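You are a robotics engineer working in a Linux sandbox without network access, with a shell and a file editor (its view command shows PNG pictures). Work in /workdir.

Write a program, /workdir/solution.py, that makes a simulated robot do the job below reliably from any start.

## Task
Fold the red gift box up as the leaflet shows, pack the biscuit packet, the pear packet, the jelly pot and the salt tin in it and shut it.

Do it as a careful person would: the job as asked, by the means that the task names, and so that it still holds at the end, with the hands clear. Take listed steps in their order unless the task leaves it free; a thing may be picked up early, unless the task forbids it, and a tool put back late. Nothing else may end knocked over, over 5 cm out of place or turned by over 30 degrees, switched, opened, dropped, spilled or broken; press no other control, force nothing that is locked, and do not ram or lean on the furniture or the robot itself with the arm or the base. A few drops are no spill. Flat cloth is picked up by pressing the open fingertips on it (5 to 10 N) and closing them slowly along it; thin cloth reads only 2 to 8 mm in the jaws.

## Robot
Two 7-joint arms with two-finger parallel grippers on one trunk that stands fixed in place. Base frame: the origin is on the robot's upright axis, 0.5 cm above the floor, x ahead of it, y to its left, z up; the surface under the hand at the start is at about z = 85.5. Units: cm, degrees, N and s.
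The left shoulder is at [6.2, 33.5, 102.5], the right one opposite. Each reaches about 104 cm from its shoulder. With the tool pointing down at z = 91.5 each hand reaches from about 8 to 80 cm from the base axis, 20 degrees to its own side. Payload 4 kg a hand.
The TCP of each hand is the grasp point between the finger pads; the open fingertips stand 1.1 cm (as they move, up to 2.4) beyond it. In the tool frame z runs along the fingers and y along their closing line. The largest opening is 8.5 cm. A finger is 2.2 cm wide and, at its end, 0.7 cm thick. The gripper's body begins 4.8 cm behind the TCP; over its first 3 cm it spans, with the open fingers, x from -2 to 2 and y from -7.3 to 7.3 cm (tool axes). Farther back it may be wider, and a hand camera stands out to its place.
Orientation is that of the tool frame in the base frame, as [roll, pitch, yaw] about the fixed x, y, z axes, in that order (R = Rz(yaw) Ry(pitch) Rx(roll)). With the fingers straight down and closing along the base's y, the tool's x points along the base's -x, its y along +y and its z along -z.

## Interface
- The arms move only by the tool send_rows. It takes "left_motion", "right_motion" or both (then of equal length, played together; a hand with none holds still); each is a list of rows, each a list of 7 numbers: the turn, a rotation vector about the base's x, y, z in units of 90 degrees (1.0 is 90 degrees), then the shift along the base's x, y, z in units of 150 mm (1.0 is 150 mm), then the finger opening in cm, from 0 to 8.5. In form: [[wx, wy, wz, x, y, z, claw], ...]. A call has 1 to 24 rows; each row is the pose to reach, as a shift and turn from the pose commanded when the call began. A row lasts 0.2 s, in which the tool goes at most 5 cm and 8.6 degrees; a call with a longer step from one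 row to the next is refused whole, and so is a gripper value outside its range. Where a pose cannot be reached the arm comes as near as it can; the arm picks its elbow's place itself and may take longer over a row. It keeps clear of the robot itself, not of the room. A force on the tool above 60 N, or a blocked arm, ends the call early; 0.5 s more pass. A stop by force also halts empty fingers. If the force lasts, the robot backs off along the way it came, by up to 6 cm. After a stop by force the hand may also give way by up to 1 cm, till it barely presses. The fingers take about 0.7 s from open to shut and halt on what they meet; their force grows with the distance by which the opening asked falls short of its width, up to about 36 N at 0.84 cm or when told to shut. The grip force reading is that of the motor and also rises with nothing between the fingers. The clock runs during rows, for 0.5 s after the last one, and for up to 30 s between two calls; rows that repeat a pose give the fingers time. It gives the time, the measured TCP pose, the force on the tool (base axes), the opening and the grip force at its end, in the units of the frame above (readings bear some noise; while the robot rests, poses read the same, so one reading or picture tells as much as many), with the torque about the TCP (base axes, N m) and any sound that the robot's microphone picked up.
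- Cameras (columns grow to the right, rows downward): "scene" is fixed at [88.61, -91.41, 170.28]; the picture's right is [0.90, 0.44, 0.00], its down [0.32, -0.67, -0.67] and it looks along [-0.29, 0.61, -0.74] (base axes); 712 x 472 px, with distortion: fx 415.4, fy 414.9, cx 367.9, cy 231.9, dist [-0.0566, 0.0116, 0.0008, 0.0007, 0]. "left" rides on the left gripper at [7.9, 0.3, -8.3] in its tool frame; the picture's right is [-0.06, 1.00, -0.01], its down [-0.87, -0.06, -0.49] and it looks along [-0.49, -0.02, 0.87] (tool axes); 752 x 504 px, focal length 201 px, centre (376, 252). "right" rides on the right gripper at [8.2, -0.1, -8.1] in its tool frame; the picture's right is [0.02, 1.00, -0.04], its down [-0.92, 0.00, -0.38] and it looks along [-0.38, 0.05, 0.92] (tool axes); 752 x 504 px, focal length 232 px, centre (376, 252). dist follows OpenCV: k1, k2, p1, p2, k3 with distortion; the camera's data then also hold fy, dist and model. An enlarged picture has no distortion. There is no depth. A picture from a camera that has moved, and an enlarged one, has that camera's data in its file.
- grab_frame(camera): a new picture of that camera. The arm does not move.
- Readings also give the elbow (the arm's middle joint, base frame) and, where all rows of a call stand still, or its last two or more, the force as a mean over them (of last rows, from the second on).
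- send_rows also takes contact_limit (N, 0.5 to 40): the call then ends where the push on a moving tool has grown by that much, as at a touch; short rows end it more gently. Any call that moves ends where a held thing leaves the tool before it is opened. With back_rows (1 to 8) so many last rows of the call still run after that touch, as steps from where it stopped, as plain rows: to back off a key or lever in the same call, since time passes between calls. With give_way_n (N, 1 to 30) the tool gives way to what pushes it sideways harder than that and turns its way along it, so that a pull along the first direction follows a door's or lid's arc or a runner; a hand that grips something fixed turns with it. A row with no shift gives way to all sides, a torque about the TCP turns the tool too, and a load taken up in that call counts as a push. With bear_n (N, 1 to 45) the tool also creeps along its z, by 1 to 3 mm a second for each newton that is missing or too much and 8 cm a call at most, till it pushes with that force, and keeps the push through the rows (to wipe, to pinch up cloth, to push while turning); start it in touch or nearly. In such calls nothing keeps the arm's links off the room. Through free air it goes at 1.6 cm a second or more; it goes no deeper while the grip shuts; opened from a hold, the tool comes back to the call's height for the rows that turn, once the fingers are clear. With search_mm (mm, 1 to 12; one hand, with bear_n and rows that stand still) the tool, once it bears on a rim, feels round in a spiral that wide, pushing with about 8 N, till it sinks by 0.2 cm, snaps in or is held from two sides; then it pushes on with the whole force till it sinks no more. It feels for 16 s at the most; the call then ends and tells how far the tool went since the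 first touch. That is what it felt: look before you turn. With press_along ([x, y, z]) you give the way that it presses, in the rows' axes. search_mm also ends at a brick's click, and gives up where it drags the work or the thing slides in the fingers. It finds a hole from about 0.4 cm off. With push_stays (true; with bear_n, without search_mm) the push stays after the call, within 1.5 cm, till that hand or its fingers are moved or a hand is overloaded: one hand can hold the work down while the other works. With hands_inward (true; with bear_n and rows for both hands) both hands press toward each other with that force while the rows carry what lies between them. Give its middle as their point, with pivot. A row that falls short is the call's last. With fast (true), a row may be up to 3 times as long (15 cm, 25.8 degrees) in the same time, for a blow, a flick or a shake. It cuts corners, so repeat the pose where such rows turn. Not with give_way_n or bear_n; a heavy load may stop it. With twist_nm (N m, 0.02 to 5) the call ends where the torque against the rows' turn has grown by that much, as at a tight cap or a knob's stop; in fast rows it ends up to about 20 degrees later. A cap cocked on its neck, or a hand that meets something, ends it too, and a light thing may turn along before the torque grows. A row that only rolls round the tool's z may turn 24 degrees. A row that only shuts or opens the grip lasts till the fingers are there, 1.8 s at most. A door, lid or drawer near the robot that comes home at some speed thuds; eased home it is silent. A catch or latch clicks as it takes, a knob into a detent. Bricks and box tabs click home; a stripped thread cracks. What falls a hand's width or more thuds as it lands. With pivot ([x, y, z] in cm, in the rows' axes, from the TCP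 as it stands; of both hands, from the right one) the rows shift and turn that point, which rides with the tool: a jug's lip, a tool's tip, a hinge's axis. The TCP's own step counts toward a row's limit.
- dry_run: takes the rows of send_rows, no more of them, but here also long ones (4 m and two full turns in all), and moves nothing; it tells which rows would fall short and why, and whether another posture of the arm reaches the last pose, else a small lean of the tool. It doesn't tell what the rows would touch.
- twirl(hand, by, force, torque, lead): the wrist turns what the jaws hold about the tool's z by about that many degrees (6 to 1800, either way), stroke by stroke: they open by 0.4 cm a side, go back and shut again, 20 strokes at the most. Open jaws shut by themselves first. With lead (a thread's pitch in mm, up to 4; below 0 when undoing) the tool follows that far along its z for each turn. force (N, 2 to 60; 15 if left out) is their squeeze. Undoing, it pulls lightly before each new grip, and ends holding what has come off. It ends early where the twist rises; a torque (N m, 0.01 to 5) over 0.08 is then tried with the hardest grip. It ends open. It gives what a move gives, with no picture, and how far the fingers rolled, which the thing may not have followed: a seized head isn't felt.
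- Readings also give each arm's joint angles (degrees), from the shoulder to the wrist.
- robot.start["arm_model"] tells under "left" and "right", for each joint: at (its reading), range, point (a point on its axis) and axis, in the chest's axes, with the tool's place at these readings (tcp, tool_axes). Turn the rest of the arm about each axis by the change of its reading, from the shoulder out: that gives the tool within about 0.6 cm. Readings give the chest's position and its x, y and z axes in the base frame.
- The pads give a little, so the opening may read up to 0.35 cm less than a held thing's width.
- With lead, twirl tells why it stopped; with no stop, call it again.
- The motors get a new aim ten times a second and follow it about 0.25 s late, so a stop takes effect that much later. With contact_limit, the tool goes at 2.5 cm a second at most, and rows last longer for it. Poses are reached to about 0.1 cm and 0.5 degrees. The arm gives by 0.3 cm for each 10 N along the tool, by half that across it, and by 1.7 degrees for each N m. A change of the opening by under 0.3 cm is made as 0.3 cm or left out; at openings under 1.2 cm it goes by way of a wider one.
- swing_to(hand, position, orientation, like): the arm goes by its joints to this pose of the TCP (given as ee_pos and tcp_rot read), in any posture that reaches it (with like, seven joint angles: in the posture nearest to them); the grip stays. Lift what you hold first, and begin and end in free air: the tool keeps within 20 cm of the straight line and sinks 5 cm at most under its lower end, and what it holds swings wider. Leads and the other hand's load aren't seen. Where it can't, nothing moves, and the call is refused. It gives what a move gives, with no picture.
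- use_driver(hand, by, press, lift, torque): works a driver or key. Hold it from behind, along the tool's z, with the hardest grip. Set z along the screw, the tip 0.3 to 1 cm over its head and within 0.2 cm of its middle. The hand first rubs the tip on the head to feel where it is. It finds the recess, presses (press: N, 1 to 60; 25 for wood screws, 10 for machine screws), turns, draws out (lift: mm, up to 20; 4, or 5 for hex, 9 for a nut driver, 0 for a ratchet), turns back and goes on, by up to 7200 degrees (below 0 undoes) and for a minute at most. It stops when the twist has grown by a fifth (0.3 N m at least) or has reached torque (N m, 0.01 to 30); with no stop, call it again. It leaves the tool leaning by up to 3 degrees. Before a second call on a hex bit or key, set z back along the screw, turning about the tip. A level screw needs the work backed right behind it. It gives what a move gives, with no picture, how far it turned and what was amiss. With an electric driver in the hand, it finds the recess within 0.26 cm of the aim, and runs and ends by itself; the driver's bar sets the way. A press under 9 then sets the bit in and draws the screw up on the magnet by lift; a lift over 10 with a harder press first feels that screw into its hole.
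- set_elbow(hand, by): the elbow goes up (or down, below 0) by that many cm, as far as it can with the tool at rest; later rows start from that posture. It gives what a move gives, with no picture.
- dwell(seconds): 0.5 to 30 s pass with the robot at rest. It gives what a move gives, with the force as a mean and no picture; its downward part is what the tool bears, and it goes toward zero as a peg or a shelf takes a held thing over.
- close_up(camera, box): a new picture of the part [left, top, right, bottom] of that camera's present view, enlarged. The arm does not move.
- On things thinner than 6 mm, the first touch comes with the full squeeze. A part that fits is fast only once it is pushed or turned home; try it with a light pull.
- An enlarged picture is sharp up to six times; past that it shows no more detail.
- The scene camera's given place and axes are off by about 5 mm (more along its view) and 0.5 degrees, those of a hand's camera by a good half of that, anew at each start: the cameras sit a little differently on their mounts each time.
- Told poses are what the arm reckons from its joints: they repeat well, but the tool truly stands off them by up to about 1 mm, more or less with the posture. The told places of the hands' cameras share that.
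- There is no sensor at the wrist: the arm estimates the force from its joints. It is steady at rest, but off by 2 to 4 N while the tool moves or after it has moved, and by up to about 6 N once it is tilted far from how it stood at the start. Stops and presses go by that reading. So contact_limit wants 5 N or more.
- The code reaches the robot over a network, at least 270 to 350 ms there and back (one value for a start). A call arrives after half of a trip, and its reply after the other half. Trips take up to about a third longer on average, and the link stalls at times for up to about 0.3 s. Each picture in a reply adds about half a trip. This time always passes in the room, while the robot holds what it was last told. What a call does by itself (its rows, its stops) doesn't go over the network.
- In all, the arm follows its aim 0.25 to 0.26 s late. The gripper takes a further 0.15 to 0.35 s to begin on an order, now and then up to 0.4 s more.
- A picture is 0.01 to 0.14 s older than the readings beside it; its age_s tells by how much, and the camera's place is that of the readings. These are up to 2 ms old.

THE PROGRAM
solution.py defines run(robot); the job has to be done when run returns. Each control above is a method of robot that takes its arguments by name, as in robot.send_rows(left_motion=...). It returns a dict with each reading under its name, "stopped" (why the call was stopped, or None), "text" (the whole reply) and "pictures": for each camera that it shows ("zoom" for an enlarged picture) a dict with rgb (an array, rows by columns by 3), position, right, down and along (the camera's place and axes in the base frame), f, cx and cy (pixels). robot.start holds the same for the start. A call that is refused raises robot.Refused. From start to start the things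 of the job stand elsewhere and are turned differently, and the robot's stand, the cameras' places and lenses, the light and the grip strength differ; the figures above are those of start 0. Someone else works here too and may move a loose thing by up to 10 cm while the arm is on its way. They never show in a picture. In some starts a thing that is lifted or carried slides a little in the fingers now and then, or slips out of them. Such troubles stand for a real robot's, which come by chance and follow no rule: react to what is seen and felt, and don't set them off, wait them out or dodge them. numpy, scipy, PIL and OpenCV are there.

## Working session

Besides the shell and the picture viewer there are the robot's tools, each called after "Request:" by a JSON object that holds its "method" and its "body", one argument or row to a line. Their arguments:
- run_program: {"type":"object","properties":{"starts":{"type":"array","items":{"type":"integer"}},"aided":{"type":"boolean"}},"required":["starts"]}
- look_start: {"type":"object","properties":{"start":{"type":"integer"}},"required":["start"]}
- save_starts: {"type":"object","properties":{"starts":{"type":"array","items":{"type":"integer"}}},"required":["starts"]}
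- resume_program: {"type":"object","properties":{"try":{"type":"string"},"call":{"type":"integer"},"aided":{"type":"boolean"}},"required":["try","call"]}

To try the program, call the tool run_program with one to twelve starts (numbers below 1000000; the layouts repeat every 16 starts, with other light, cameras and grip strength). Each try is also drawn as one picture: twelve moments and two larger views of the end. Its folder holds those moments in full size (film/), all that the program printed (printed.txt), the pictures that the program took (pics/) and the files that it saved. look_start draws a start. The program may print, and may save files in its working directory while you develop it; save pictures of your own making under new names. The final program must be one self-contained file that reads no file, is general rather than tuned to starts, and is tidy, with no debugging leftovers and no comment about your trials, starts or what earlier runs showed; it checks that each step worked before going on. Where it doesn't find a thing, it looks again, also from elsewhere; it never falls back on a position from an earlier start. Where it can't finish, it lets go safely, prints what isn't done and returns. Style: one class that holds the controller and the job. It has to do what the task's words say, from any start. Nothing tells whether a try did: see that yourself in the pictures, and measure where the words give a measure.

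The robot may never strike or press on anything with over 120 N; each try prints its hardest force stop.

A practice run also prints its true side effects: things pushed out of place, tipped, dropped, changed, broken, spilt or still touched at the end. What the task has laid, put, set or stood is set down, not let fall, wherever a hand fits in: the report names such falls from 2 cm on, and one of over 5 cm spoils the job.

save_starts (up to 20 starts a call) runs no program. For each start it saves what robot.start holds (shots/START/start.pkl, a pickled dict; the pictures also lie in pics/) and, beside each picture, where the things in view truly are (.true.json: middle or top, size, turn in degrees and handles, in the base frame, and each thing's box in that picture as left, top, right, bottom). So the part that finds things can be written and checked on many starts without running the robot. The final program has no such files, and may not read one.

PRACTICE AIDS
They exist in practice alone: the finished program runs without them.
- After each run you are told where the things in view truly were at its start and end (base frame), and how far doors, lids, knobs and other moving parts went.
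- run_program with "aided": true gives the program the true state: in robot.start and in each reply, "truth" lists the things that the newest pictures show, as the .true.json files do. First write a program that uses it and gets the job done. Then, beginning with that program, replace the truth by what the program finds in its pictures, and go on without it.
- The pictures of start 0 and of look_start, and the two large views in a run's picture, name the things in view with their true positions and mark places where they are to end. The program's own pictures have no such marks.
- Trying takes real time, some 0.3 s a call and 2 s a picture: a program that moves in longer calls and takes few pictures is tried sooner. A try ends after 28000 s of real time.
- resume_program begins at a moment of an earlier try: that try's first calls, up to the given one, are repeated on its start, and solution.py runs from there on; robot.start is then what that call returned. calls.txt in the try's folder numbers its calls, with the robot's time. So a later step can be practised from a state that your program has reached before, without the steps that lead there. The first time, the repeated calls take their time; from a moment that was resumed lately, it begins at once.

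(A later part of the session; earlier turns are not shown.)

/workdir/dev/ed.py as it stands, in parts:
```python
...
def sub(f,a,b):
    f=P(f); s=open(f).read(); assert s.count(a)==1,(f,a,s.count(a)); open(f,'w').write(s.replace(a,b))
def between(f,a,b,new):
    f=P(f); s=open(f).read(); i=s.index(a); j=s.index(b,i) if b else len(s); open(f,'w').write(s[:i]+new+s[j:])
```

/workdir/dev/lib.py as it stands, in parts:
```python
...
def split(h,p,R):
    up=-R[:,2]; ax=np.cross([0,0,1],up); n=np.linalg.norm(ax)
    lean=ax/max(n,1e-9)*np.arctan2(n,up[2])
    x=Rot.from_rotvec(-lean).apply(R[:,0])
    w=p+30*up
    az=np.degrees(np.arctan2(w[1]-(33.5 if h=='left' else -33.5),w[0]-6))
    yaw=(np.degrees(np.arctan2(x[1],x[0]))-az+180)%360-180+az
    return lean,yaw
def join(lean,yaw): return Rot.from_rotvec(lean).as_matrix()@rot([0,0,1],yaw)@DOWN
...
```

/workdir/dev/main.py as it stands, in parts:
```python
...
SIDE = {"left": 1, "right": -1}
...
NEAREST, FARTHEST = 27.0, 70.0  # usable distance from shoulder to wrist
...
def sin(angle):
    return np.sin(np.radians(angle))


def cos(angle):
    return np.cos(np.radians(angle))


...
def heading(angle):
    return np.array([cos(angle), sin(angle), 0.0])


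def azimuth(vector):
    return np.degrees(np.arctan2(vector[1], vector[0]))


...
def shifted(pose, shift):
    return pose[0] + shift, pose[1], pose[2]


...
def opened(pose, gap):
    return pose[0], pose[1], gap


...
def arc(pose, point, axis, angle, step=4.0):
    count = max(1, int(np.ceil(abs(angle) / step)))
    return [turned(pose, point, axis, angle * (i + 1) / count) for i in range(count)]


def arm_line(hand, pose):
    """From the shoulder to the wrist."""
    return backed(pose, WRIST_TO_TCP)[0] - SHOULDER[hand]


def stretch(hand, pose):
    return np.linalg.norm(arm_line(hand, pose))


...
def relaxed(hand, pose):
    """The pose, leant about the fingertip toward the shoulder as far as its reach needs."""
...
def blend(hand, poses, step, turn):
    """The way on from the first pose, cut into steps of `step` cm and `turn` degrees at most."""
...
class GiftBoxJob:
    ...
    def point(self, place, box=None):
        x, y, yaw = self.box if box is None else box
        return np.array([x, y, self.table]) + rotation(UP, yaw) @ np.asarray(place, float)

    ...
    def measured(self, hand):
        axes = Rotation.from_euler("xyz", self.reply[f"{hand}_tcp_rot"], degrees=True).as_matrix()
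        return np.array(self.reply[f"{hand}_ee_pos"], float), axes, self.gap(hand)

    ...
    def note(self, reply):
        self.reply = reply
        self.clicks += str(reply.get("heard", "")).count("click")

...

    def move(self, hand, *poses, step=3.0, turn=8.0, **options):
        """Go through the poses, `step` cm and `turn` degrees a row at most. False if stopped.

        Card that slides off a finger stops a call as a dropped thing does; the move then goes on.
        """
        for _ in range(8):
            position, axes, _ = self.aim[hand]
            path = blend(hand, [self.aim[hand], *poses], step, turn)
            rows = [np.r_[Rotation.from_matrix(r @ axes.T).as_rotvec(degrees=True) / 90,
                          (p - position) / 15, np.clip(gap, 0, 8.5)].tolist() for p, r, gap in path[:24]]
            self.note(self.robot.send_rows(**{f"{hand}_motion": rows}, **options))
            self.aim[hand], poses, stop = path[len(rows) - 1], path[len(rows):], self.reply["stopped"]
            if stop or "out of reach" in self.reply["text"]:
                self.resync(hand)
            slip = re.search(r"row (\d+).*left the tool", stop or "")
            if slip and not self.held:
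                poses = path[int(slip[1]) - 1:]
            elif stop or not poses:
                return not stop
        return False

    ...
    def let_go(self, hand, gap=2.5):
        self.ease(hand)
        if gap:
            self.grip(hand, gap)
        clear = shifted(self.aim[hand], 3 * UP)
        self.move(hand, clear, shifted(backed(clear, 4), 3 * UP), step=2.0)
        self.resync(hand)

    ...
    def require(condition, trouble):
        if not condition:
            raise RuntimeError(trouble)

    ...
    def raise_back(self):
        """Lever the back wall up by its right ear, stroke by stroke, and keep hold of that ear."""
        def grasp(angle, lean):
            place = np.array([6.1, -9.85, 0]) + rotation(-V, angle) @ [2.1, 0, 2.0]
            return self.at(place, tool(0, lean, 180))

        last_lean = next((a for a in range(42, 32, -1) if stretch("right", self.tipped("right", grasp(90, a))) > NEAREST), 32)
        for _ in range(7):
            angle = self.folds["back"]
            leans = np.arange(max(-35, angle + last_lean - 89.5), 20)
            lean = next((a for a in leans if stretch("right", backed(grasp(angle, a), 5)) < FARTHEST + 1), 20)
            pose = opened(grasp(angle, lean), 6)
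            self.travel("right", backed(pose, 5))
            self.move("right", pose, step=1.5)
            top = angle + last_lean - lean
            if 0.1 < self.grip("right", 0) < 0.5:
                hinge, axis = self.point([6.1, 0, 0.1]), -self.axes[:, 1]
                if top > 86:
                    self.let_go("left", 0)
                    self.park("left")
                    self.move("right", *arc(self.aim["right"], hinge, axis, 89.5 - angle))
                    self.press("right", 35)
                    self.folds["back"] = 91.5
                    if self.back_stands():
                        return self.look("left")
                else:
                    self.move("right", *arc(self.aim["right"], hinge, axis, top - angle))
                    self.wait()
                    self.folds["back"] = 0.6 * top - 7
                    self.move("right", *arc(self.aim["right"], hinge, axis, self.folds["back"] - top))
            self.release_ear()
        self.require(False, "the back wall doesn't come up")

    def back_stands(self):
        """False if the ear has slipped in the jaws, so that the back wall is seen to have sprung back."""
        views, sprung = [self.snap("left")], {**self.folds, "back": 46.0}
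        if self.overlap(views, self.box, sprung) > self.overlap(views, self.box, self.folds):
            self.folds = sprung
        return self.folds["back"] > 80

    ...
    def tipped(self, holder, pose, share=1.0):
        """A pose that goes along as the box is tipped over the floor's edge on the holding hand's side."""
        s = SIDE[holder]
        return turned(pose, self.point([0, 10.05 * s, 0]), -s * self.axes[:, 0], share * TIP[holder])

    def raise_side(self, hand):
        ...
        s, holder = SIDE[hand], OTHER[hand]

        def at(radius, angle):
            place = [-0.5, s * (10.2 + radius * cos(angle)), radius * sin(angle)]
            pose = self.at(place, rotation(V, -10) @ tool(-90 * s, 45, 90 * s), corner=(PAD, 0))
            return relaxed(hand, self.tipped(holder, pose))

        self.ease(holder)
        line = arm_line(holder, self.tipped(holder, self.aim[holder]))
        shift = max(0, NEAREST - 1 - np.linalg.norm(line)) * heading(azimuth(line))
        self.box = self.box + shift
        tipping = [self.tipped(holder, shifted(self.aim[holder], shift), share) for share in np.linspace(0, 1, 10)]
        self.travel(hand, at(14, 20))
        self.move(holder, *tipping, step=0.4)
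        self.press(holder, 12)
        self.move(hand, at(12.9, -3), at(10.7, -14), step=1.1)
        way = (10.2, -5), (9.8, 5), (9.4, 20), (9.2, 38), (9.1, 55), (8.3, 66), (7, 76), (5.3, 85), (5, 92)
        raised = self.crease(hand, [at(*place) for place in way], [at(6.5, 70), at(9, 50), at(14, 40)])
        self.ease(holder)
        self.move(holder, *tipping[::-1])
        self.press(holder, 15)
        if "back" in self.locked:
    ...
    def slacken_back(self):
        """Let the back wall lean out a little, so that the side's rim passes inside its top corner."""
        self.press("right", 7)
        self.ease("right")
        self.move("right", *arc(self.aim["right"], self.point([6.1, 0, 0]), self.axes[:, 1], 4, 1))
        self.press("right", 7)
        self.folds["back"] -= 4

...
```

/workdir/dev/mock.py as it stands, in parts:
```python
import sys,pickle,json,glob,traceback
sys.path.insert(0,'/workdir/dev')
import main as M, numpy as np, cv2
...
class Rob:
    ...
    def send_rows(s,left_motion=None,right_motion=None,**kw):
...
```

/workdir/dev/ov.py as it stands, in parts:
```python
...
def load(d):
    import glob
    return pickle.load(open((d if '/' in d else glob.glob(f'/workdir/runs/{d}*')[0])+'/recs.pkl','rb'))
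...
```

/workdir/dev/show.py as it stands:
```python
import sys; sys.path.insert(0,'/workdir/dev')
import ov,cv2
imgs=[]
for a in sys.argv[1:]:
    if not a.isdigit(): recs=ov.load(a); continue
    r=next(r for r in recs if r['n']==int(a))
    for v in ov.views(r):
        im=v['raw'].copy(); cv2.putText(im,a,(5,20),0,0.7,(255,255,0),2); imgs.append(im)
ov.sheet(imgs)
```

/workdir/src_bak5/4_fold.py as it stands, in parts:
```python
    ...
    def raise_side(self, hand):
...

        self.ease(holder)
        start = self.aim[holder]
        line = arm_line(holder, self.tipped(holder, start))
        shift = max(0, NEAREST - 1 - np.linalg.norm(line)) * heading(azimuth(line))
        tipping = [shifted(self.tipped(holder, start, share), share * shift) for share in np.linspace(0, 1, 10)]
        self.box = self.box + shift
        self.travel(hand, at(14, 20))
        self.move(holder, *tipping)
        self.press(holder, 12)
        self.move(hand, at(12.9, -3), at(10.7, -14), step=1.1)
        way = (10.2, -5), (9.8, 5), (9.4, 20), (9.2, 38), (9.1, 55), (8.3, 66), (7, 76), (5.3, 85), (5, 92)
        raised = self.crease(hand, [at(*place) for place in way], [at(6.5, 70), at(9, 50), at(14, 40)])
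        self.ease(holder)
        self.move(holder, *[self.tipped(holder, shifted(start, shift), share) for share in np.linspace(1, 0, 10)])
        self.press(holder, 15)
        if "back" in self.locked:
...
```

View /workdir/pics/m.png

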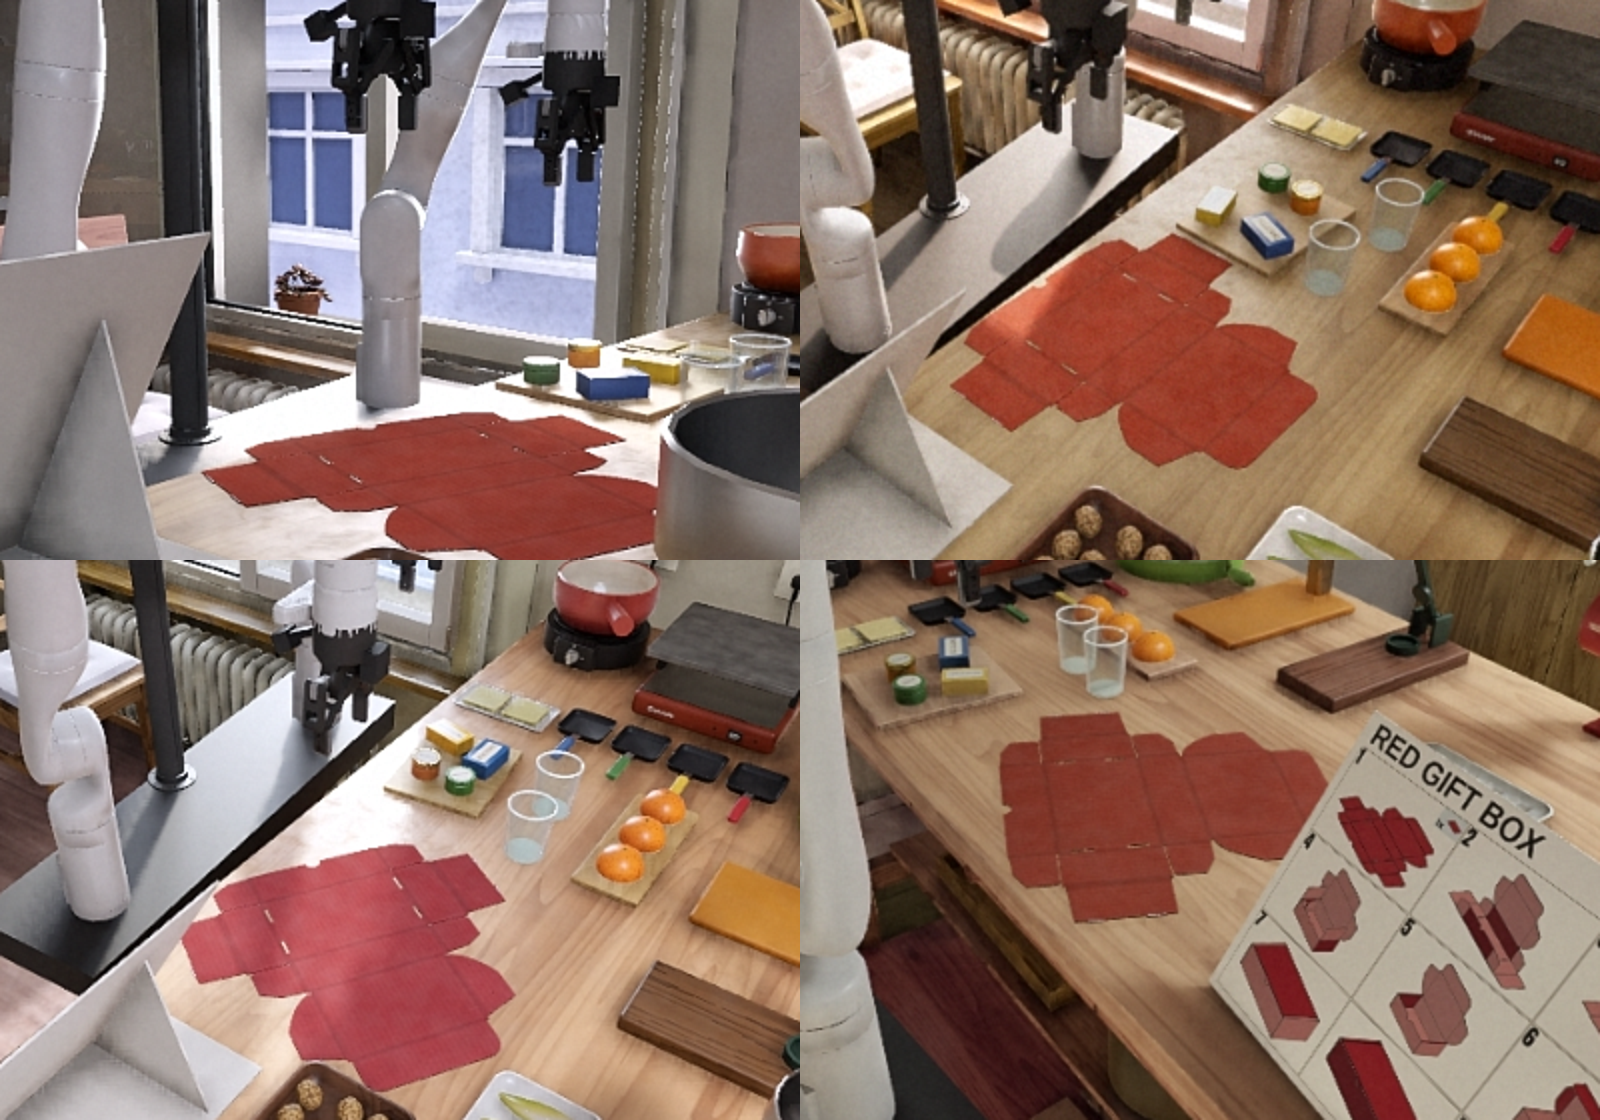

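```bash
cd /workdir && cp -r src src_bak6 && cat dev/ed.py && cat > /tmp/e.py <<'E'
import sys; sys.path.insert(0,'/workdir/dev')
from ed import *
sub('2_motion','''    def move(self, hand, *poses, step=3.0, turn=8.0, **options):''','''    def rows(self, hand, path):
        position, axes, _ = self.aim[hand]
        return {f"{hand}_motion": [np.r_[Rotation.from_matrix(r @ axes.T).as_rotvec(degrees=True) / 90,
                                         (p - position) / 15, np.clip(gap, 0, 8.5)].tolist() for p, r, gap in path]}

    def move(self, hand, *poses, step=3.0, turn=8.0, **options):''')
sub('2_motion','''            position, axes, _ = self.aim[hand]
            path = blend(hand, [self.aim[hand], *poses], step, turn)
            rows = [np.r_[Rotation.from_matrix(r @ axes.T).as_rotvec(degrees=True) / 90,
                          (p - position) / 15, np.clip(gap, 0, 8.5)].tolist() for p, r, gap in path[:24]]
            self.note(self.robot.send_rows(**{f"{hand}_motion": rows}, **options))
            self.aim[hand], poses, stop = path[len(rows) - 1], path[len(rows):], self.reply["stopped"]
''','''            path = blend(hand, [self.aim[hand], *poses], step, turn)
            self.note(self.robot.send_rows(**self.rows(hand, path[:24]), **options))
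            self.aim[hand], poses, stop = path[:24][-1], path[24:], self.reply["stopped"]
''')
sub('4_fold','''        last_lean = next((a for a in range(42, 32, -1) if stretch("right", self.tipped("right", grasp(90, a))) > NEAREST), 32)
''','''        def roomy(ahead, lean):
            return stretch("right", shifted(self.tipped("right", grasp(90, lean)), ahead * self.axes[:, 0])) > NEAREST

        ahead, last_lean = next((pair for pair in itertools.product(range(9), range(42, 31, -1)) if roomy(*pair)), (8, 32))
''')
sub('4_fold','''                if top > 86:
                    self.let_go("left", 0)
''','''                if top > 86:
                    if ahead and "left" in self.unloaded:
                        self.advance(ahead * self.axes[:, 0])
                    self.let_go("left", 0)
''')
sub('4_fold','''                hinge, axis = self.point([6.1, 0, 0.1]), -self.axes[:, 1]
''','')
sub('4_fold','''self.move("right", *arc(self.aim["right"], hinge, axis, 89.5 - angle))''','''self.turn_back(89.5 - angle)''')
sub('4_fold','''self.move("right", *arc(self.aim["right"], hinge, axis, top - angle))''','''self.turn_back(top - angle)''')
sub('4_fold','''self.move("right", *arc(self.aim["right"], hinge, axis, self.folds["back"] - top))''','''self.turn_back(self.folds["back"] - top)''')
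sub('4_fold','''self.move("right", *arc(self.aim["right"], self.point([6.1, 0, 0]), self.axes[:, 1], 4, 1))''','''self.turn_back(-4, 1)''')
sub('4_fold','''    def back_stands(self):''','''    def turn_back(self, angle, step=4.0):
        self.move("right", *arc(self.aim["right"], self.point([6.1, 0, 0.1]), -self.axes[:, 1], angle, step))

    def advance(self, shift):
        """Both hands draw the box along without turning it, to give the right arm room."""
        left, right = ([relaxed(hand, shifted(self.aim[hand], share * shift)) for share in np.linspace(0, 1, 24)] for hand in SIDE)
        self.note(self.robot.send_rows(**self.rows("left", left), **self.rows("right", right)))
        self.require(not self.reply["stopped"], "the box doesn't slide")
        self.unloaded["left"] = self.measured("left")
        self.aim, self.box = {"left": left[-1], "right": right[-1]}, self.box + shift

    def back_stands(self):''')
sub('4_fold','''        line = arm_line(holder, self.tipped(holder, self.aim[holder]))
        shift = max(0, NEAREST - 1 - np.linalg.norm(line)) * heading(azimuth(line))
        self.box = self.box + shift
        tipping = [self.tipped(holder, shifted(self.aim[holder], shift), share) for share in np.linspace(0, 1, 10)]
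''','''        tipping = [self.tipped(holder, self.aim[holder], share) for share in np.linspace(0, 1, 10)]
''')
sub('4_fold','''self.move(holder, *tipping, step=0.4)''','''self.move(holder, *tipping)''')
E
python3 /tmp/e.py && ./build && grep -n "def send_rows" -A32 dev/mock.py
```

```text
def P(f): return '/workdir/'+(f if '.' in f else f'src/{f}.py')
def sub(f,a,b):
    f=P(f); s=open(f).read(); assert s.count(a)==1,(f,a,s.count(a)); open(f,'w').write(s.replace(a,b))
def between(f,a,b,new):
    f=P(f); s=open(f).read(); i=s.index(a); j=s.index(b,i) if b else len(s); open(f,'w').write(s[:i]+new+s[j:])
46:    def send_rows(s,left_motion=None,right_motion=None,**kw):
47-        w=where()
48-        for h,rows in (('left',left_motion),('right',right_motion)):
49-            p,R,_=s.cmd[h]
50-            for r in rows or []:
51-                r=np.array(r); s.cmd[h]=(p+15*r[3:6],cv2.Rodrigues(r[:3]*np.pi/2)[0]@R,r[6]); e=s.arm[h].ik(*s.cmd[h][:2]); s.t+=0.2
52-                s.tr.append(dict(n=s.n+1,w=w,h=h,e=e,q=np.degrees(s.arm[h].q),cmd=dict(s.cmd),pts={k:getattr(a,'pts',a.P) for k,a in s.arm.items()},box=s.j.box,folds=dict(s.j.folds),t=s.t,packed=[x[9:] for x in s.j.done]))
53-        r=s.rep()
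54-        if w=='feel_table' and 'contact_limit' in kw: r['stopped']='touch'
55-        return r
56-    def dwell(s,seconds): s.t+=seconds-0.5; return s.rep()
57-    def set_elbow(s,hand,by):
58-        a=s.arm[hand]
59-        for _ in range(150):
60-            t,r,P,A=a.fk(a.q); J=np.r_[np.cross(A,t-P).T/100,A.T]; nz=np.linalg.svd(J)[2][-1]; g=np.cross(A[:3],P[3]-P[:3])[:,2]@nz[:3]
61-            if abs(g)<1.5: break
62-            a.q=np.clip(a.q+0.03*np.sign(g)*nz,*a.lim.T); a.ik(*s.cmd[hand][:2])
63-        return s.rep()
64-    def swing_to(s,hand,position,orientation,like):
65-        s.cmd[hand]=(np.array(position),Rotation.from_euler('xyz',orientation,degrees=True).as_matrix(),s.cmd[hand][2]); s.t+=8; s.arm[hand].q=np.radians(like); s.arm[hand].ik(*s.cmd[hand][:2],n=60); (s.tr or [{}])[-1]['swing']=1; return s.rep()
66-class MJ(GiftBoxJob):
67-    def __init__(s,n):
68-        super().__init__(Rob(n)); s.robot.j=s; s.T=truth(n); b=s.T['red gift box']; s.tb=np.r_[b['centre'][:2],wrapped(b['yaw']+90)]; s.tz=b['centre'][2]-0.1
69-        s.tt={k:Thing(np.r_[s.T[k]['centre'][:2],s.T[k]['foot_top_z'][1]],s.T[k]['yaw'],s.T[k]['size'][0]) for k in KINDS}
70-    table=property(lambda s:s.tz,lambda s,v:None)
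71-    def snap(s,name): s.robot.n+=1; s.robot.t+=0.5; return dict(name=name,position=np.zeros(3),axes=np.eye(3),f=1,centre=0)
72-    def view(s,*a): return None
73-    def spot_blank(s,v): return s.tb,1
74-    def search(s,*a): return s.box
75-    def fit(s,*a): return [999]
76-    def locate(s,views,doubtful):
77-        if 'back' in doubtful and s.folds['back']<80: s.folds['back']-=2
78-        return True
```

```bash
cd /workdir && cat > /tmp/e.py <<'E'
import sys; sys.path.insert(0,'/workdir/dev')
from ed import *
between('4_fold','''        self.require(not self.reply["stopped"], "the box doesn't slide")''','''    def back_stands''','''        for hand, path in zip(SIDE, (left, right)):
            self.aim[hand] = opened(self.measured(hand), 0) if self.reply["stopped"] else path[-1]
        self.unloaded["left"] = opened(self.measured("left"), 0)
        self.box = self.box + (self.aim["right"][0] - right[0][0]) * [1, 1, 0]

''')
E
python3 /tmp/e.py && ./build && python3 dev/chk.py "[1,2,3,10,14]" | grep -v "The box is"
```

```text
1 t857 r:park(swing)
2 t864 r:raise_back(j6) r:park(swing)
3 t860 r:park(swing)
10 t849 
14 t844 
```

```bash
cd /workdir && W=200 ./lg 067_start119 360 456 | cut -c1-200; ./lg 067_start114 165 167
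```

```text
GLANCE 0.1 salt[-0.06, -0.07, 0.07]L0.04
361 pick/travel l[-2.8,26.3,6.1] F[-1,0,0] g7.28 D43
GLANCE 0.0 salt[-0.05, -0.07, 0.07]L0.04
363 pick l[-2.8,26.2,2.6] F[0,1,0] g7.28 D41
GLANCE 0.0 salt[-0.07, -0.08, 0.07]L0.04
365 squeeze/grip l[-2.7,26.2,2.1] F[0,1,0] g5.16/20.8 D41
366 put/carry l[-2.7,26.2,9.1] F[0,0,-4] g5.16/20.9 D45 salt[-2.8,26.2,9.5]y62t0
367 put/carry l[-2.8,19.0,8.9] F[-1,0,-1] g4.72 D47 salt[5.2,16.9,2.8]y14t52 !STOP stopped in row 5 (left hand): the held thing left the tool; the comman
368  l[-2.9,19.0,14.9] F[0,0,-1] g4.72 D51 salt[1.9,14.5,1.3]y-55t0
369 hop/travel l[-10.7,23.3,16.6] F[1,1,-1] g0.0 D46
371 hop/travel l[-7.8,33.0,16.6] F[1,1,-1] g0.0 D46
SIGHT salt[-0.05, 0.08, 0.09]L0.00
373 hop/travel l[-6.3,13.3,24.6] F[0,0,0] g0.0 D58
375 hop/travel l[-1.6,22.1,24.6] F[0,1,-1] g0.0 D58
SIGHT jell[0.01, 0.03, 0.0]L-0.05 salt[-0.1, 0.07, 0.15]L-0.03
377 hop/travel l[1.8,14.5,8.4] F[0,1,-1] g7.24 D56
GLANCE 0.1 salt[-0.06, 0.12, 0.15]L-0.03
379 pick/travel l[1.9,14.6,5.0] F[-1,1,-1] g7.24 D55
GLANCE 0.0 salt[-0.07, 0.12, 0.15]L-0.03
381 pick l[1.8,14.5,1.5] F[-1,2,-2] g7.24 D54
GLANCE 0.0 salt[-0.06, 0.15, 0.15]L-0.03
383 squeeze/grip l[1.8,14.5,1.1] F[-1,1,-1] g5.2/25.6 D54
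384 put/carry l[1.8,14.5,9.2] F[0,1,-2] g5.2/25.1 D57 salt[1.8,14.6,9.4]y-55t0
385 put/carry l[-2.8,14.6,9.2] F[1,1,-1] g5.2/25.0 D49 salt[-3.1,14.6,9.3]y58t0
386 put/carry l[-2.4,-0.5,9.1] F[-1,1,-2] g5.2/24.2 D58 salt[-2.6,-0.5,9.3]y58t0
LOOK [0.13, 0.06, -0.8] moved [0.0, 0.0, -0.0] []
389 put/carry l[-1.9,-0.4,8.6] F[0,1,-1] g5.2/25.2 D58 salt[-2.1,-0.5,8.8]y58t0
390 put/carry l[-1.8,-0.5,4.2] F[0,0,-2] g5.2/24.5 D57 salt[-2.0,-0.5,4.3]y58t0
391 put/set_down l[-1.8,-0.5,1.2] F[0,1,3] g5.2/24.6 D56 salt[-2.0,-0.5,1.4]y58t0
392 set_down/grip l[-1.9,-0.5,1.3] F[0,1,0] g5.76 D56 bisc[0.6,6.1,1.4]y-3t0 pear[0.7,-6.7,1.3]y4t0
393 put l[-1.9,-0.4,9.2] F[1,1,-1] g5.76 D59
GLANCE 0.1 salt[-0.04, -0.02, 0.08]L-0.03
395 travel l[-3.1,18.9,10.0] F[0,2,-1] g2.96 D45
396 travel l[-3.0,19.0,10.1] F[1,1,-1] g2.96 D45
397 park/travel r[2.1,-18.0,23.9] F[-1,1,1] g0.0 D56
398 park/travel l[1.0,23.9,16.0] F[-1,0,0] g0.0 D49
LOOK [0.0, -0.01, 0.0] moved [0.1, 0.1, -0.8] [('LID', -22, None)]
402 lower_lid/travel r[15.1,0.0,24.2] F[0,1,1] g0.0 D69
403 lower_lid r[15.1,0.1,14.7] F[-1,0,2] g0.0 D64
404 lower_lid r[4.8,0.0,15.7] F[0,1,1] g0.0 D56 BW=91 LID=13
405 lower_lid r[-2.2,0.0,8.7] F[-1,1,4] g0.0 D47 LID=74 box[-0.4,-0.0,0.0]t0 bisc[0.1,6.0,1.4]y-2t0 pear[0.3,-6.7,1.3]y4t0 jell[2.7,-0.5,1.7]y30t0 salt[-2.5,-0.6,1.5]y59t0
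406 lower_lid r[-2.2,-0.0,8.6] F[-1,1,5] g0.0 D47 box[-0.4,-0.0,0.0]t0 !STOP stopped in row 3 (right hand): the force on the tool changed by as muc
408 lower_lid r[7.0,-0.1,19.1] F[0,1,0] g0.0 D60 LID=46 box[-0.4,-0.0,0.0]t0
409 park/travel r[1.9,-18.0,23.9] F[-1,0,1] g0.0 D56 box[-0.4,-0.0,0.0]t0
410 park/travel l[0.9,23.9,16.0] F[0,0,-2] g0.0 D50 box[-0.4,-0.0,0.0]t0
LOOK [0.09, 0.02, -0.23] moved [-0.5, -0.0, 0.2] [('LID', 49, 45.5)]
414 tuck_in/travel r[8.7,0.0,13.8] F[-1,0,1] g0.0 D62
415 tuck_in r[7.5,0.0,2.9] F[-1,1,0] g0.0 D57
416 tuck_in/travel l[-8.7,0.0,17.0] F[0,0,-2] g0.0 D51
417 tuck_in l[-6.3,0.0,7.3] F[-2,-1,1] g0.0 D48 LID=66 TF=106
418 tuck_in l[-7.3,0.0,6.7] F[2,1,-1] g0.0 D47 LID=70 TF=102
419 tuck_in l[-5.8,0.0,15.6] F[1,2,0] g0.0 D52
420 tuck_in r[8.6,-0.0,13.9] F[-1,1,0] g0.0 D62
421 park/travel r[2.9,-18.0,23.9] F[-1,2,0] g0.0 D56
422 park/travel l[1.0,23.9,16.0] F[0,0,0] g0.0 D49
LOOK [0.15, 0.02, -0.25] moved [0.0, -0.0, 0.0] [('LID', 71, 69.6)]
426 press_lid/travel l[-1.1,0.0,13.3] F[0,0,-1] g0.0 D54
427 press_lid l[-3.3,0.0,9.0] F[1,1,3] g0.0 D50 LID=75 TF=100 !STOP stopped in row 15 (left hand): the force on the tool changed by as muc
429 press_lid l[-1.1,0.1,13.1] F[0,1,-2] g0.0 D54
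430 tuck_in/travel r[8.7,0.0,13.9] F[-1,1,1] g0.0 D62
431 tuck_in r[7.5,0.0,2.9] F[0,0,0] g0.0 D57
432 tuck_in/travel l[-8.8,-0.1,16.7] F[1,0,0] g0.0 D52
433 tuck_in/travel l[-8.7,0.0,17.0] F[0,0,-2] g0.0 D52
434 tuck_in l[-5.9,-0.1,8.8] F[-3,3,17] g0.0 D48 box[0.3,0.0,-0.2]t0
435 tuck_in l[-6.0,-0.1,8.7] F[5,4,30] g0.0 D47 LID=76 box[0.3,0.0,-0.2]t1 pear[0.8,-6.5,1.4]y4t1
436 tuck_in l[-5.9,0.1,15.7] F[1,1,-2] g0.0 D52 pear[0.5,-6.5,1.3]y4t0
437 tuck_in r[8.7,0.0,13.9] F[-1,1,-1] g0.0 D62
438 park/travel r[3.0,-18.0,23.9] F[-1,1,1] g0.0 D56
439 park/travel l[1.0,24.1,16.0] F[0,-2,-1] g0.0 D49
LOOK [0.04, 0.05, -0.17] moved [-0.2, -0.0, -0.1] [('LID', 76, 75.0)]
443 press_lid/travel l[-1.1,0.1,13.4] F[0,1,0] g0.0 D54
444 press_lid/travel l[-1.0,0.0,13.1] F[0,1,0] g0.0 D54
445 press_lid l[-3.6,0.0,5.8] F[0,1,2] g0.0 D49 LID=91 TF=88
447 press_lid l[-1.0,-0.1,13.2] F[0,0,-2] g0.0 D54
448 park/travel r[3.0,-18.0,23.9] F[0,1,1] g0.0 D56
449 park/travel l[1.1,23.8,15.8] F[0,0,-1] g0.0 D49
450 park/travel l[1.0,24.2,16.1] F[0,-1,-1] g0.0 D49
LOOK [0.02, 0.02, -0.0] moved [0.0, 0.0, -0.2] [('LID', 87, 91.4)]
LOOK [0.01, 0.01, 0.03] moved [0.0, 0.0, -0.0] [('LW', 90, 95.3), ('RW', 90, 94.6)]
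165 let_go r[2.2,-10.0,10.3] F[-1,0,0] g2.5 D34
166 park/travel r[2.9,-11.1,12.2] F[0,-1,1] g0.0 D24 !right hand out of reach,..e arm can: row 4 (row 4: joint 4 at its end (1 is at the shoulder); short by 0.6 cm and 7.
167 park/travel r[7.0,-18.0,24.0] F[0,0,-1] g0.0 D57
```

```bash
cd /workdir && grep -h "lower_lid r\|tuck_in l\|press_lid l" runs/067_start118/log.txt | cut -c1-150 | sed 's/ J\[[^]]*\]//'; grep -n "RW=\|LW=\|'RW'\|'LW'" runs/067_start119/log.txt | sed 's/ J\[[^]]*\]//' | cut -c1-140 | tail -12; grep -h "pear\[" runs/067_start119/log.txt | sed 's/ J\[[^]]*\]//' | cut -c1-170 | tail -12; python3 dev/show.py 067_start119 394 400 412 424
```

```text
381 lower_lid r[15.1,0.0,14.7] F[-2,-2,1] g0.0 D62
382 lower_lid r[4.7,-0.1,15.6] F[-1,-3,1] g0.0 D55 BW=91 LID=13
383 lower_lid r[-2.3,-0.0,8.7] F[-1,-1,1] g0.0 D46 LID=74 box[-0.3,0.0,0.1]t0 bisc[0.1,6.0,1.5]y-2t0 pear[0.3,-6.5,1.4]y2t0
384 lower_lid r[-2.7,-0.0,7.3] F[0,-1,0] g0.0 D45 LID=82 box[-0.3,0.0,0.1]t0
386 lower_lid r[7.1,-0.1,19.2] F[1,-1,-1] g0.0 D59 LID=51 box[-0.3,0.0,0.1]t0
395 tuck_in l[-6.4,0.0,7.2] F[1,0,0] g0.0 D46 LID=71 TF=103 box[0.3,0.1,-0.1]t0 bisc[0.6,6.1,1.5]y-2t0 pear[0.8,-6.4,1.4]y3t
396 tuck_in l[-7.4,0.0,6.6] F[2,3,0] g0.0 D45 LID=75 TF=100 box[0.2,0.1,-0.1]t0
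397 tuck_in l[-5.9,0.0,15.6] F[2,-1,-2] g0.0 D51 box[0.2,0.1,-0.1]t0
405 press_lid l[-3.8,0.0,5.9] F[2,-1,2] g0.0 D48 LID=91 TF=88
407 press_lid l[-1.1,0.0,13.2] F[0,0,0] g0.0 D53
125:113 push_wing_back l[8.6,12.5,11.7] F[0,2,-1] g0.0 D48 LW=-46
127:115 push_wing_back l[3.2,13.5,11.7] F[2,0,0] g0.0 D43 LW=-23
243:223 fold_wing r[5.4,-7.5,12.3] F[0,1,-1] g3.0 D58 LT=90 LID=-4 RW=134
244:224 fold_wing r[6.2,-7.4,12.3] F[-1,2,-1] g1.12 D59 LID=-2 RW=161 box[0.3,0.1,-0.8]t0
246:226 fold_wing r[5.6,-16.5,18.6] F[0,2,-1] g4.6 D60 LID=0 RW=96
249:LOOK [0.04, 0.09, -0.58] moved [0.1, -0.0, -0.3] [('RW', 91, 95.6)]
271:248 fold_wing l[5.4,7.5,12.3] F[0,1,-1] g3.0 D54 LID=-5 LW=132
272:249 fold_wing l[6.1,7.4,12.3] F[1,0,0] g1.16 D55 LID=-2 LW=160
274:251 fold_wing l[5.5,16.6,18.6] F[1,0,-2] g4.64 D57 LW=96
277:LOOK [-0.06, -0.22, 0.14] moved [-0.1, 0.1, -0.1] [('LW', 91, 95.5)]
519:LOOK [0.01, 0.01, 0.03] moved [0.0, 0.0, -0.0] [('LW', 90, 95.3), ('RW', 90, 94.6)]
313 put/carry l[-2.8,19.0,9.3] F[0,0,-2] g4.0/11.9 D43 pear[-3.0,19.0,9.5]y1t0
314 put/carry l[-2.2,-4.2,9.3] F[0,0,-1] g4.0/12.0 D57 pear[-2.4,-4.3,9.5]y-0t0
317 put/carry l[0.7,-4.2,8.7] F[-1,0,0] g4.0/12.0 D59 pear[0.5,-4.2,8.9]y-0t0
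318 put/carry l[0.8,-4.2,4.2] F[0,1,-1] g4.0/11.7 D57 pear[0.6,-4.2,4.4]y-0t0
319 put/set_down l[0.8,-4.1,1.3] F[-1,0,-1] g4.0/12.0 D56 pear[0.6,-4.2,1.3]y1t0
320 set_down/grip l[0.7,-4.1,1.4] F[-1,1,-1] g4.64 D56 box[-0.0,-0.2,-0.2]t0 bisc[0.4,3.5,1.4]y1t0 pear[0.5,-4.4,1.3]y1t0
GLANCE 0.2 pear[-0.03, -0.02, 0.13]L-0.08y0
328 spread_packets l[0.7,-0.4,1.1] F[-1,-1,0] g5.0 D55 bisc[0.6,5.8,1.4]y-1t0 pear[0.7,-6.4,1.3]y2t0
392 set_down/grip l[-1.9,-0.5,1.3] F[0,1,0] g5.76 D56 bisc[0.6,6.1,1.4]y-3t0 pear[0.7,-6.7,1.3]y4t0
405 lower_lid r[-2.2,0.0,8.7] F[-1,1,4] g0.0 D47 LID=74 box[-0.4,-0.0,0.0]t0 bisc[0.1,6.0,1.4]y-2t0 pear[0.3,-6.7,1.3]y4t0 jell[2.7,-0.5,1.7]y30t0 salt[-2.5,-0.6,1.5]y59t
435 tuck_in l[-6.0,-0.1,8.7] F[5,4,30] g0.0 D47 LID=76 box[0.3,0.0,-0.2]t1 pear[0.8,-6.5,1.4]y4t1
436 tuck_in l[-5.9,0.1,15.7] F[1,1,-2] g0.0 D52 pear[0.5,-6.5,1.3]y4t0
```

View /workdir/pics/m.png

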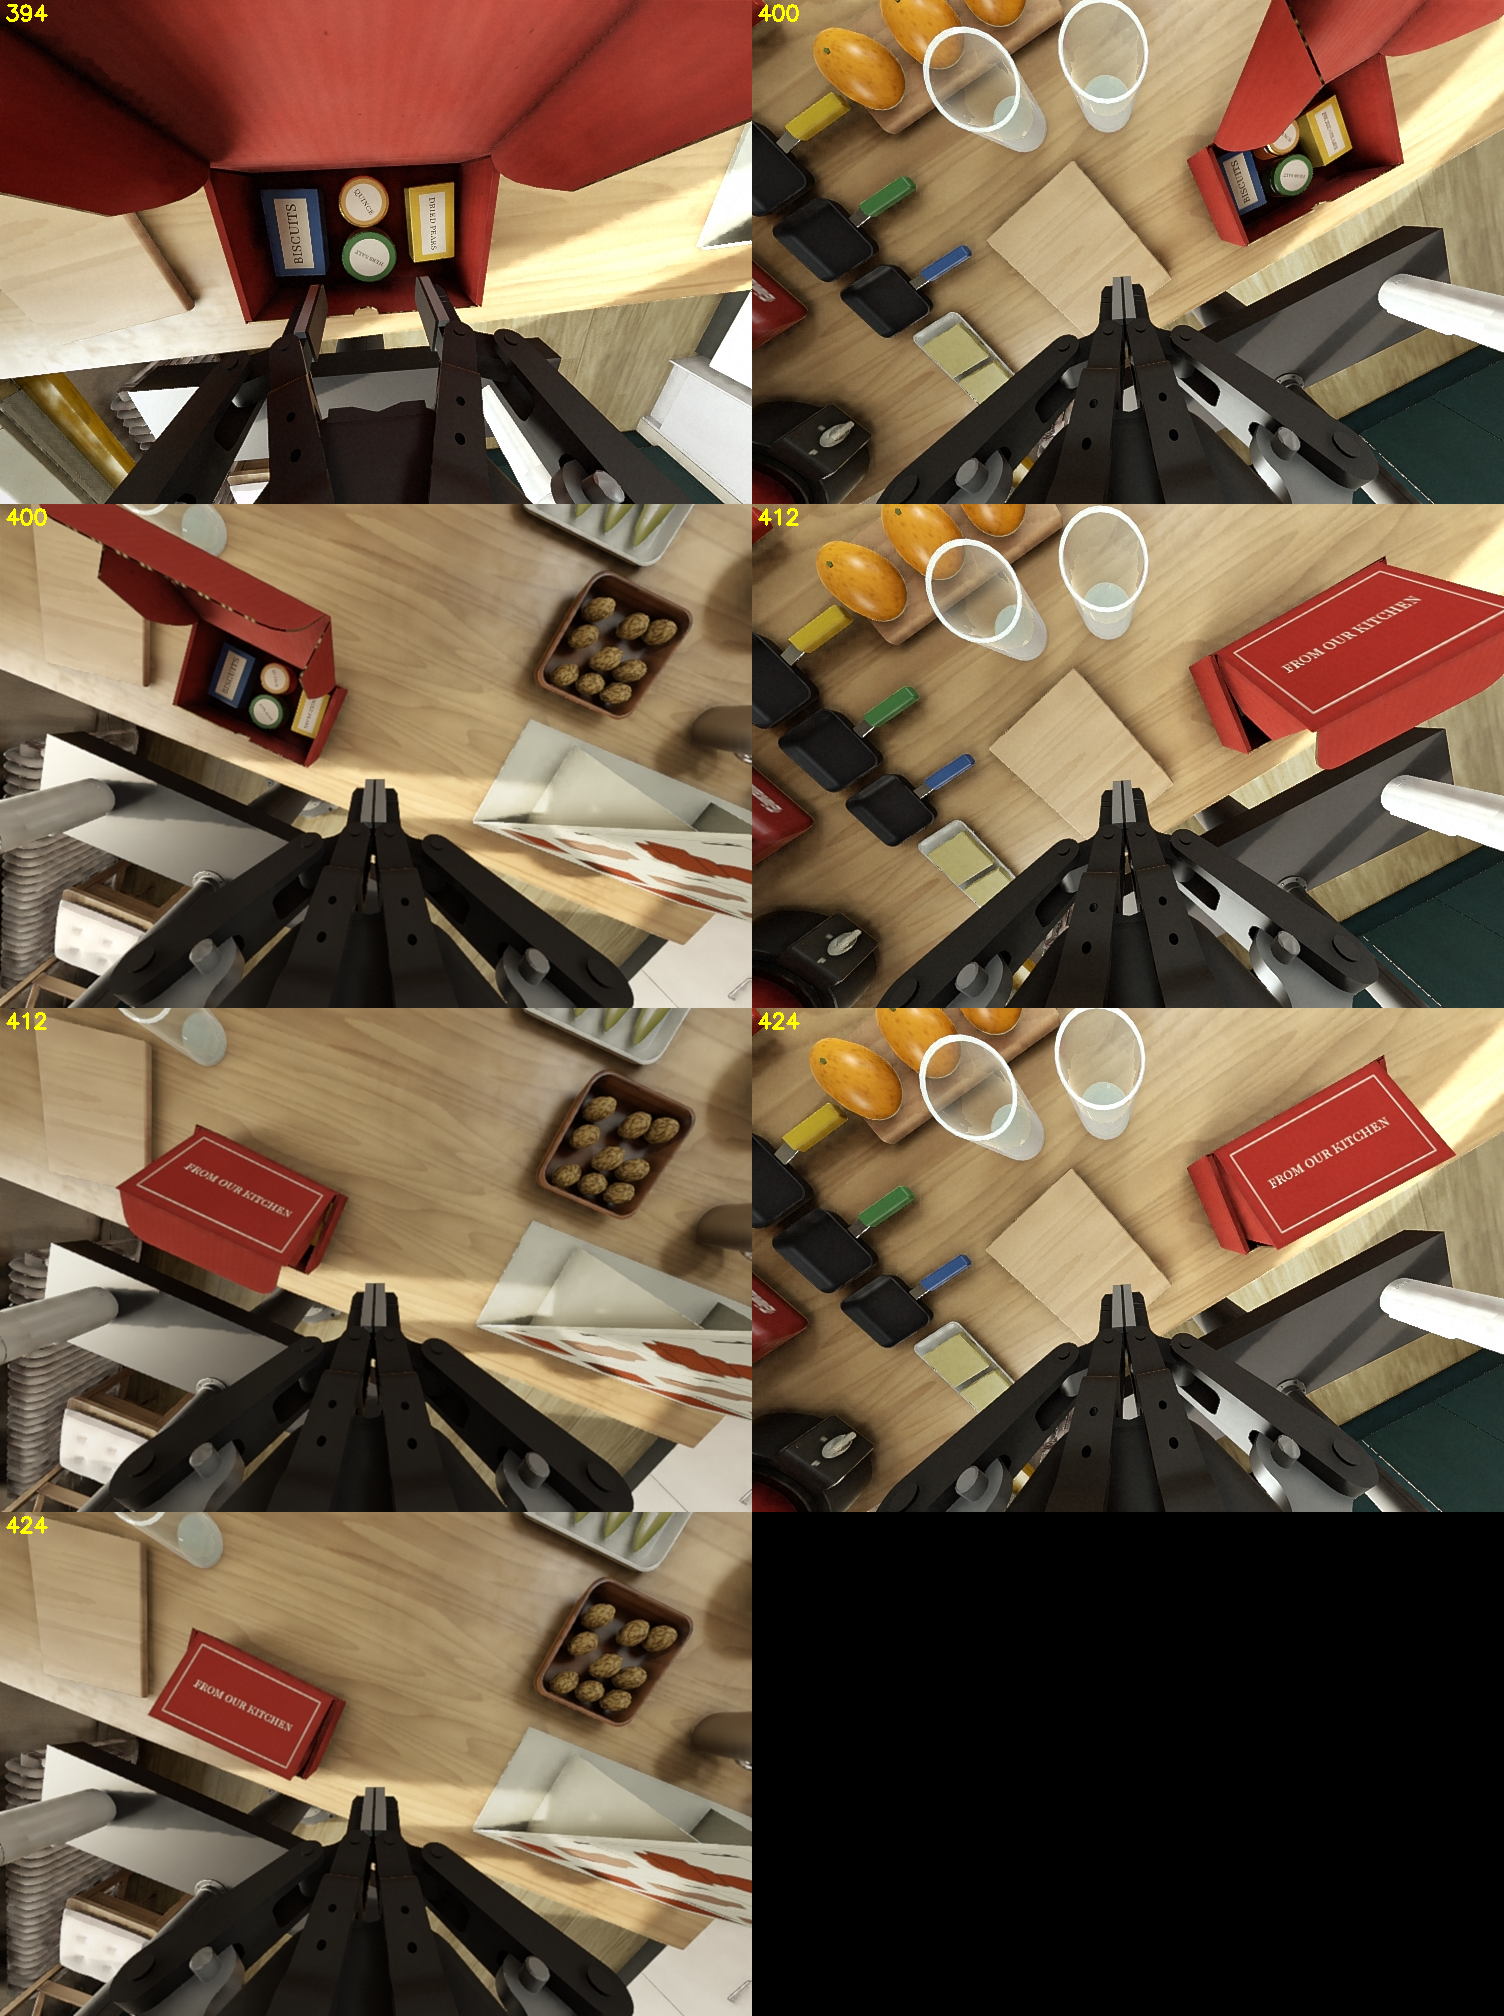

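```bash
cd /workdir/dev && cat > /tmp/a.py <<'E'
import sys,glob,pickle,re; sys.path.insert(0,'/workdir/dev')
import numpy as np
out=[]
for d in sorted(glob.glob('/workdir/runs/06[037]*')):
    try: recs=pickle.load(open(d+'/recs.pkl','rb'))
    except Exception as e: continue
    r=[r for r in recs if r['kind']=='unmoved' and r.get('name')=='salt tin']
    if not r: continue
    r=r[-1]; tb=r['tb']; a=np.radians(tb[2]); R=np.array([[np.cos(a),np.sin(a)],[-np.sin(a),np.cos(a)]])
    o=f"L{int(d.split('start')[1])%16:2d} {d[14:]:13s}"
    for n,w in (('biscuit packet','left wing'),('pear packet','right wing')):
        t=r['ti'][n]; p=R@(np.array(t['centre'][:2])-tb[:2]); W=r['tf'][w]
        o+=f" {n[:4]} w{t['size'][1]} edge {abs(p[1])+t['size'][1]/2:.2f} wing {W:.0f} margin {9.15-5*np.sin(np.radians(W-90))-abs(p[1])-t['size'][1]/2:.2f}"
    out.append(o+f" salt {r['ti']['salt tin']['size'][0]} jelly {r['ti']['jelly pot']['size'][0]}")
print('\n'.join(sorted(out)))
E
python3 /tmp/a.py
```

```text
L 0 063_start96   bisc w4.8 edge 8.50 wing 94 margin 0.33 pear w3.7 edge 8.45 wing 92 margin 0.56 salt 4.5 jelly 4.8
L 1 060_start81   bisc w4.4 edge 8.17 wing 93 margin 0.69 pear w4.0 edge 8.19 wing 94 margin 0.59 salt 4.6 jelly 4.3
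L 2 063_start98   bisc w4.6 edge 8.31 wing 94 margin 0.52 pear w3.9 edge 8.30 wing 88 margin 1.03 salt 5.0 jelly 4.6
L 2 067_start114  bisc w4.6 edge 8.09 wing 92 margin 0.88 pear w3.9 edge 8.63 wing 93 margin 0.26 salt 5.0 jelly 4.6
L 3 063_start83   bisc w4.6 edge 8.60 wing 95 margin 0.12 pear w4.2 edge 8.47 wing 94 margin 0.30 salt 4.8 jelly 4.7
L 4 063_start100  bisc w4.4 edge 8.10 wing 95 margin 0.63 pear w3.8 edge 8.53 wing 93 margin 0.37 salt 4.7 jelly 4.4
L 5 060_start85   bisc w4.4 edge 8.17 wing 90 margin 0.95 pear w3.9 edge 8.40 wing 91 margin 0.65 salt 4.8 jelly 4.7
L 5 067_start117  bisc w4.4 edge 8.24 wing 93 margin 0.63 pear w3.9 edge 8.47 wing 94 margin 0.32 salt 4.8 jelly 4.7
L 6 060_start86   bisc w4.7 edge 8.35 wing 94 margin 0.43 pear w3.9 edge 8.35 wing 93 margin 0.55 salt 4.7 jelly 4.2
L 6 067_start118  bisc w4.7 edge 8.25 wing 94 margin 0.58 pear w3.9 edge 8.45 wing 93 margin 0.42 salt 4.7 jelly 4.2
L 7 060_start87   bisc w4.8 edge 8.70 wing 94 margin 0.14 pear w4.0 edge 8.40 wing 91 margin 0.64 salt 5.2 jelly 4.3
L 7 067_start119  bisc w4.8 edge 8.40 wing 95 margin 0.28 pear w4.0 edge 8.70 wing 96 margin -0.03 salt 5.2 jelly 4.3
L 8 060_start88   bisc w4.2 edge 8.28 wing 96 margin 0.39 pear w3.9 edge 8.16 wing 96 margin 0.50 salt 4.9 jelly 4.3
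L 8 067_start120  bisc w4.2 edge 8.40 wing 93 margin 0.49 pear w3.9 edge 8.18 wing 93 margin 0.72 salt 4.9 jelly 4.3
L 9 060_start89   bisc w4.2 edge 8.15 wing 94 margin 0.69 pear w3.9 edge 8.33 wing 94 margin 0.48 salt 4.9 jelly 4.5
L 9 063_start105  bisc w4.2 edge 8.15 wing 93 margin 0.72 pear w3.9 edge 8.23 wing 94 margin 0.57 salt 4.9 jelly 4.5
L 9 067_start105  bisc w4.2 edge 8.35 wing 92 margin 0.66 pear w3.9 edge 8.23 wing 93 margin 0.65 salt 4.9 jelly 4.5
L10 063_start74   bisc w4.4 edge 8.31 wing 95 margin 0.40 pear w3.7 edge 8.24 wing 92 margin 0.69 salt 4.7 jelly 4.4
L10 067_start122  bisc w4.4 edge 8.10 wing 92 margin 0.84 pear w3.7 edge 8.45 wing 93 margin 0.45 salt 4.7 jelly 4.4
L11 060_start91   bisc w4.4 edge 8.08 wing 93 margin 0.78 pear w4.2 edge 8.71 wing 89 margin 0.52 salt 4.9 jelly 4.6
L11 063_start91   bisc w4.4 edge 8.26 wing 92 margin 0.69 pear w4.2 edge 8.44 wing 92 margin 0.50 salt 4.9 jelly 4.6
L12 063_start92   bisc w4.2 edge 8.10 wing 94 margin 0.67 pear w4.2 edge 8.40 wing 92 margin 0.53 salt 4.5 jelly 4.2
L13 067_start109  bisc w4.9 edge 8.41 wing 97 margin 0.17 pear w4.0 edge 8.65 wing 94 margin 0.14 salt 4.9 jelly 4.2
L14 060_start78   bisc w4.5 edge 8.47 wing 89 margin 0.73 pear w4.3 edge 8.67 wing 89 margin 0.55 salt 5.2 jelly 4.8
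L14 063_start110  bisc w4.5 edge 8.67 wing 93 margin 0.18 pear w4.3 edge 8.61 wing 94 margin 0.18 salt 5.2 jelly 4.8
L15 060_start79   bisc w4.3 edge 8.18 wing 94 margin 0.65 pear w3.8 edge 8.45 wing 94 margin 0.40 salt 4.8 jelly 4.6
L15 063_start111  bisc w4.3 edge 8.27 wing 93 margin 0.64 pear w3.8 edge 8.27 wing 95 margin 0.41 salt 4.8 jelly 4.6
L15 067_start127  bisc w4.3 edge 8.23 wing 93 margin 0.69 pear w3.8 edge 8.28 wing 91 margin 0.82 salt 4.8 jelly 4.6
```

Request:
{"method": "run_program", "body": {
  "starts": [97,113,129,98,130,146,115,131,138,142,139,140],
  "aided": true
}}

```text
start 97: the simulator could not run this start; take another

start 113: the simulator could not run this start; take another

start 129: the simulator could not run this start; take another

start 98: the simulator could not run this start; take another

start 130: the simulator could not run this start; take another

start 146: the simulator could not run this start; take another

start 115: the simulator could not run this start; take another

start 131: the simulator could not run this start; take another

start 138: the simulator could not run this start; take another

start 142: the simulator could not run this start; take another

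start 139: the simulator could not run this start; take another

start 140: the simulator could not run this start; take another
```

```bash
cd /workdir; df -h . /tmp | cat; du -sh runs; ls runs | tail -4; ls runs/068* 2>/dev/null | head -20; free -g; python3 -c "import solution; print('ok')"
```

```text
Filesystem      Size  Used Avail Use% Mounted on
/dev/vda        252G  8.2G   73G  11% /
/dev/vda        252G  8.2G   73G  11% /
6.6G	runs
068_start142
068_start146
068_start97
068_start98
runs/068_start113:
log.txt
pics
printed.txt
solution.py

runs/068_start115:
log.txt
pics
printed.txt
solution.py

runs/068_start129:
log.txt
pics
printed.txt
solution.py

runs/068_start130:
log.txt
               total        used        free      shared  buff/cache   available
Mem:               3           0           3           0           0           3
Swap:              0           0           0
ok
```

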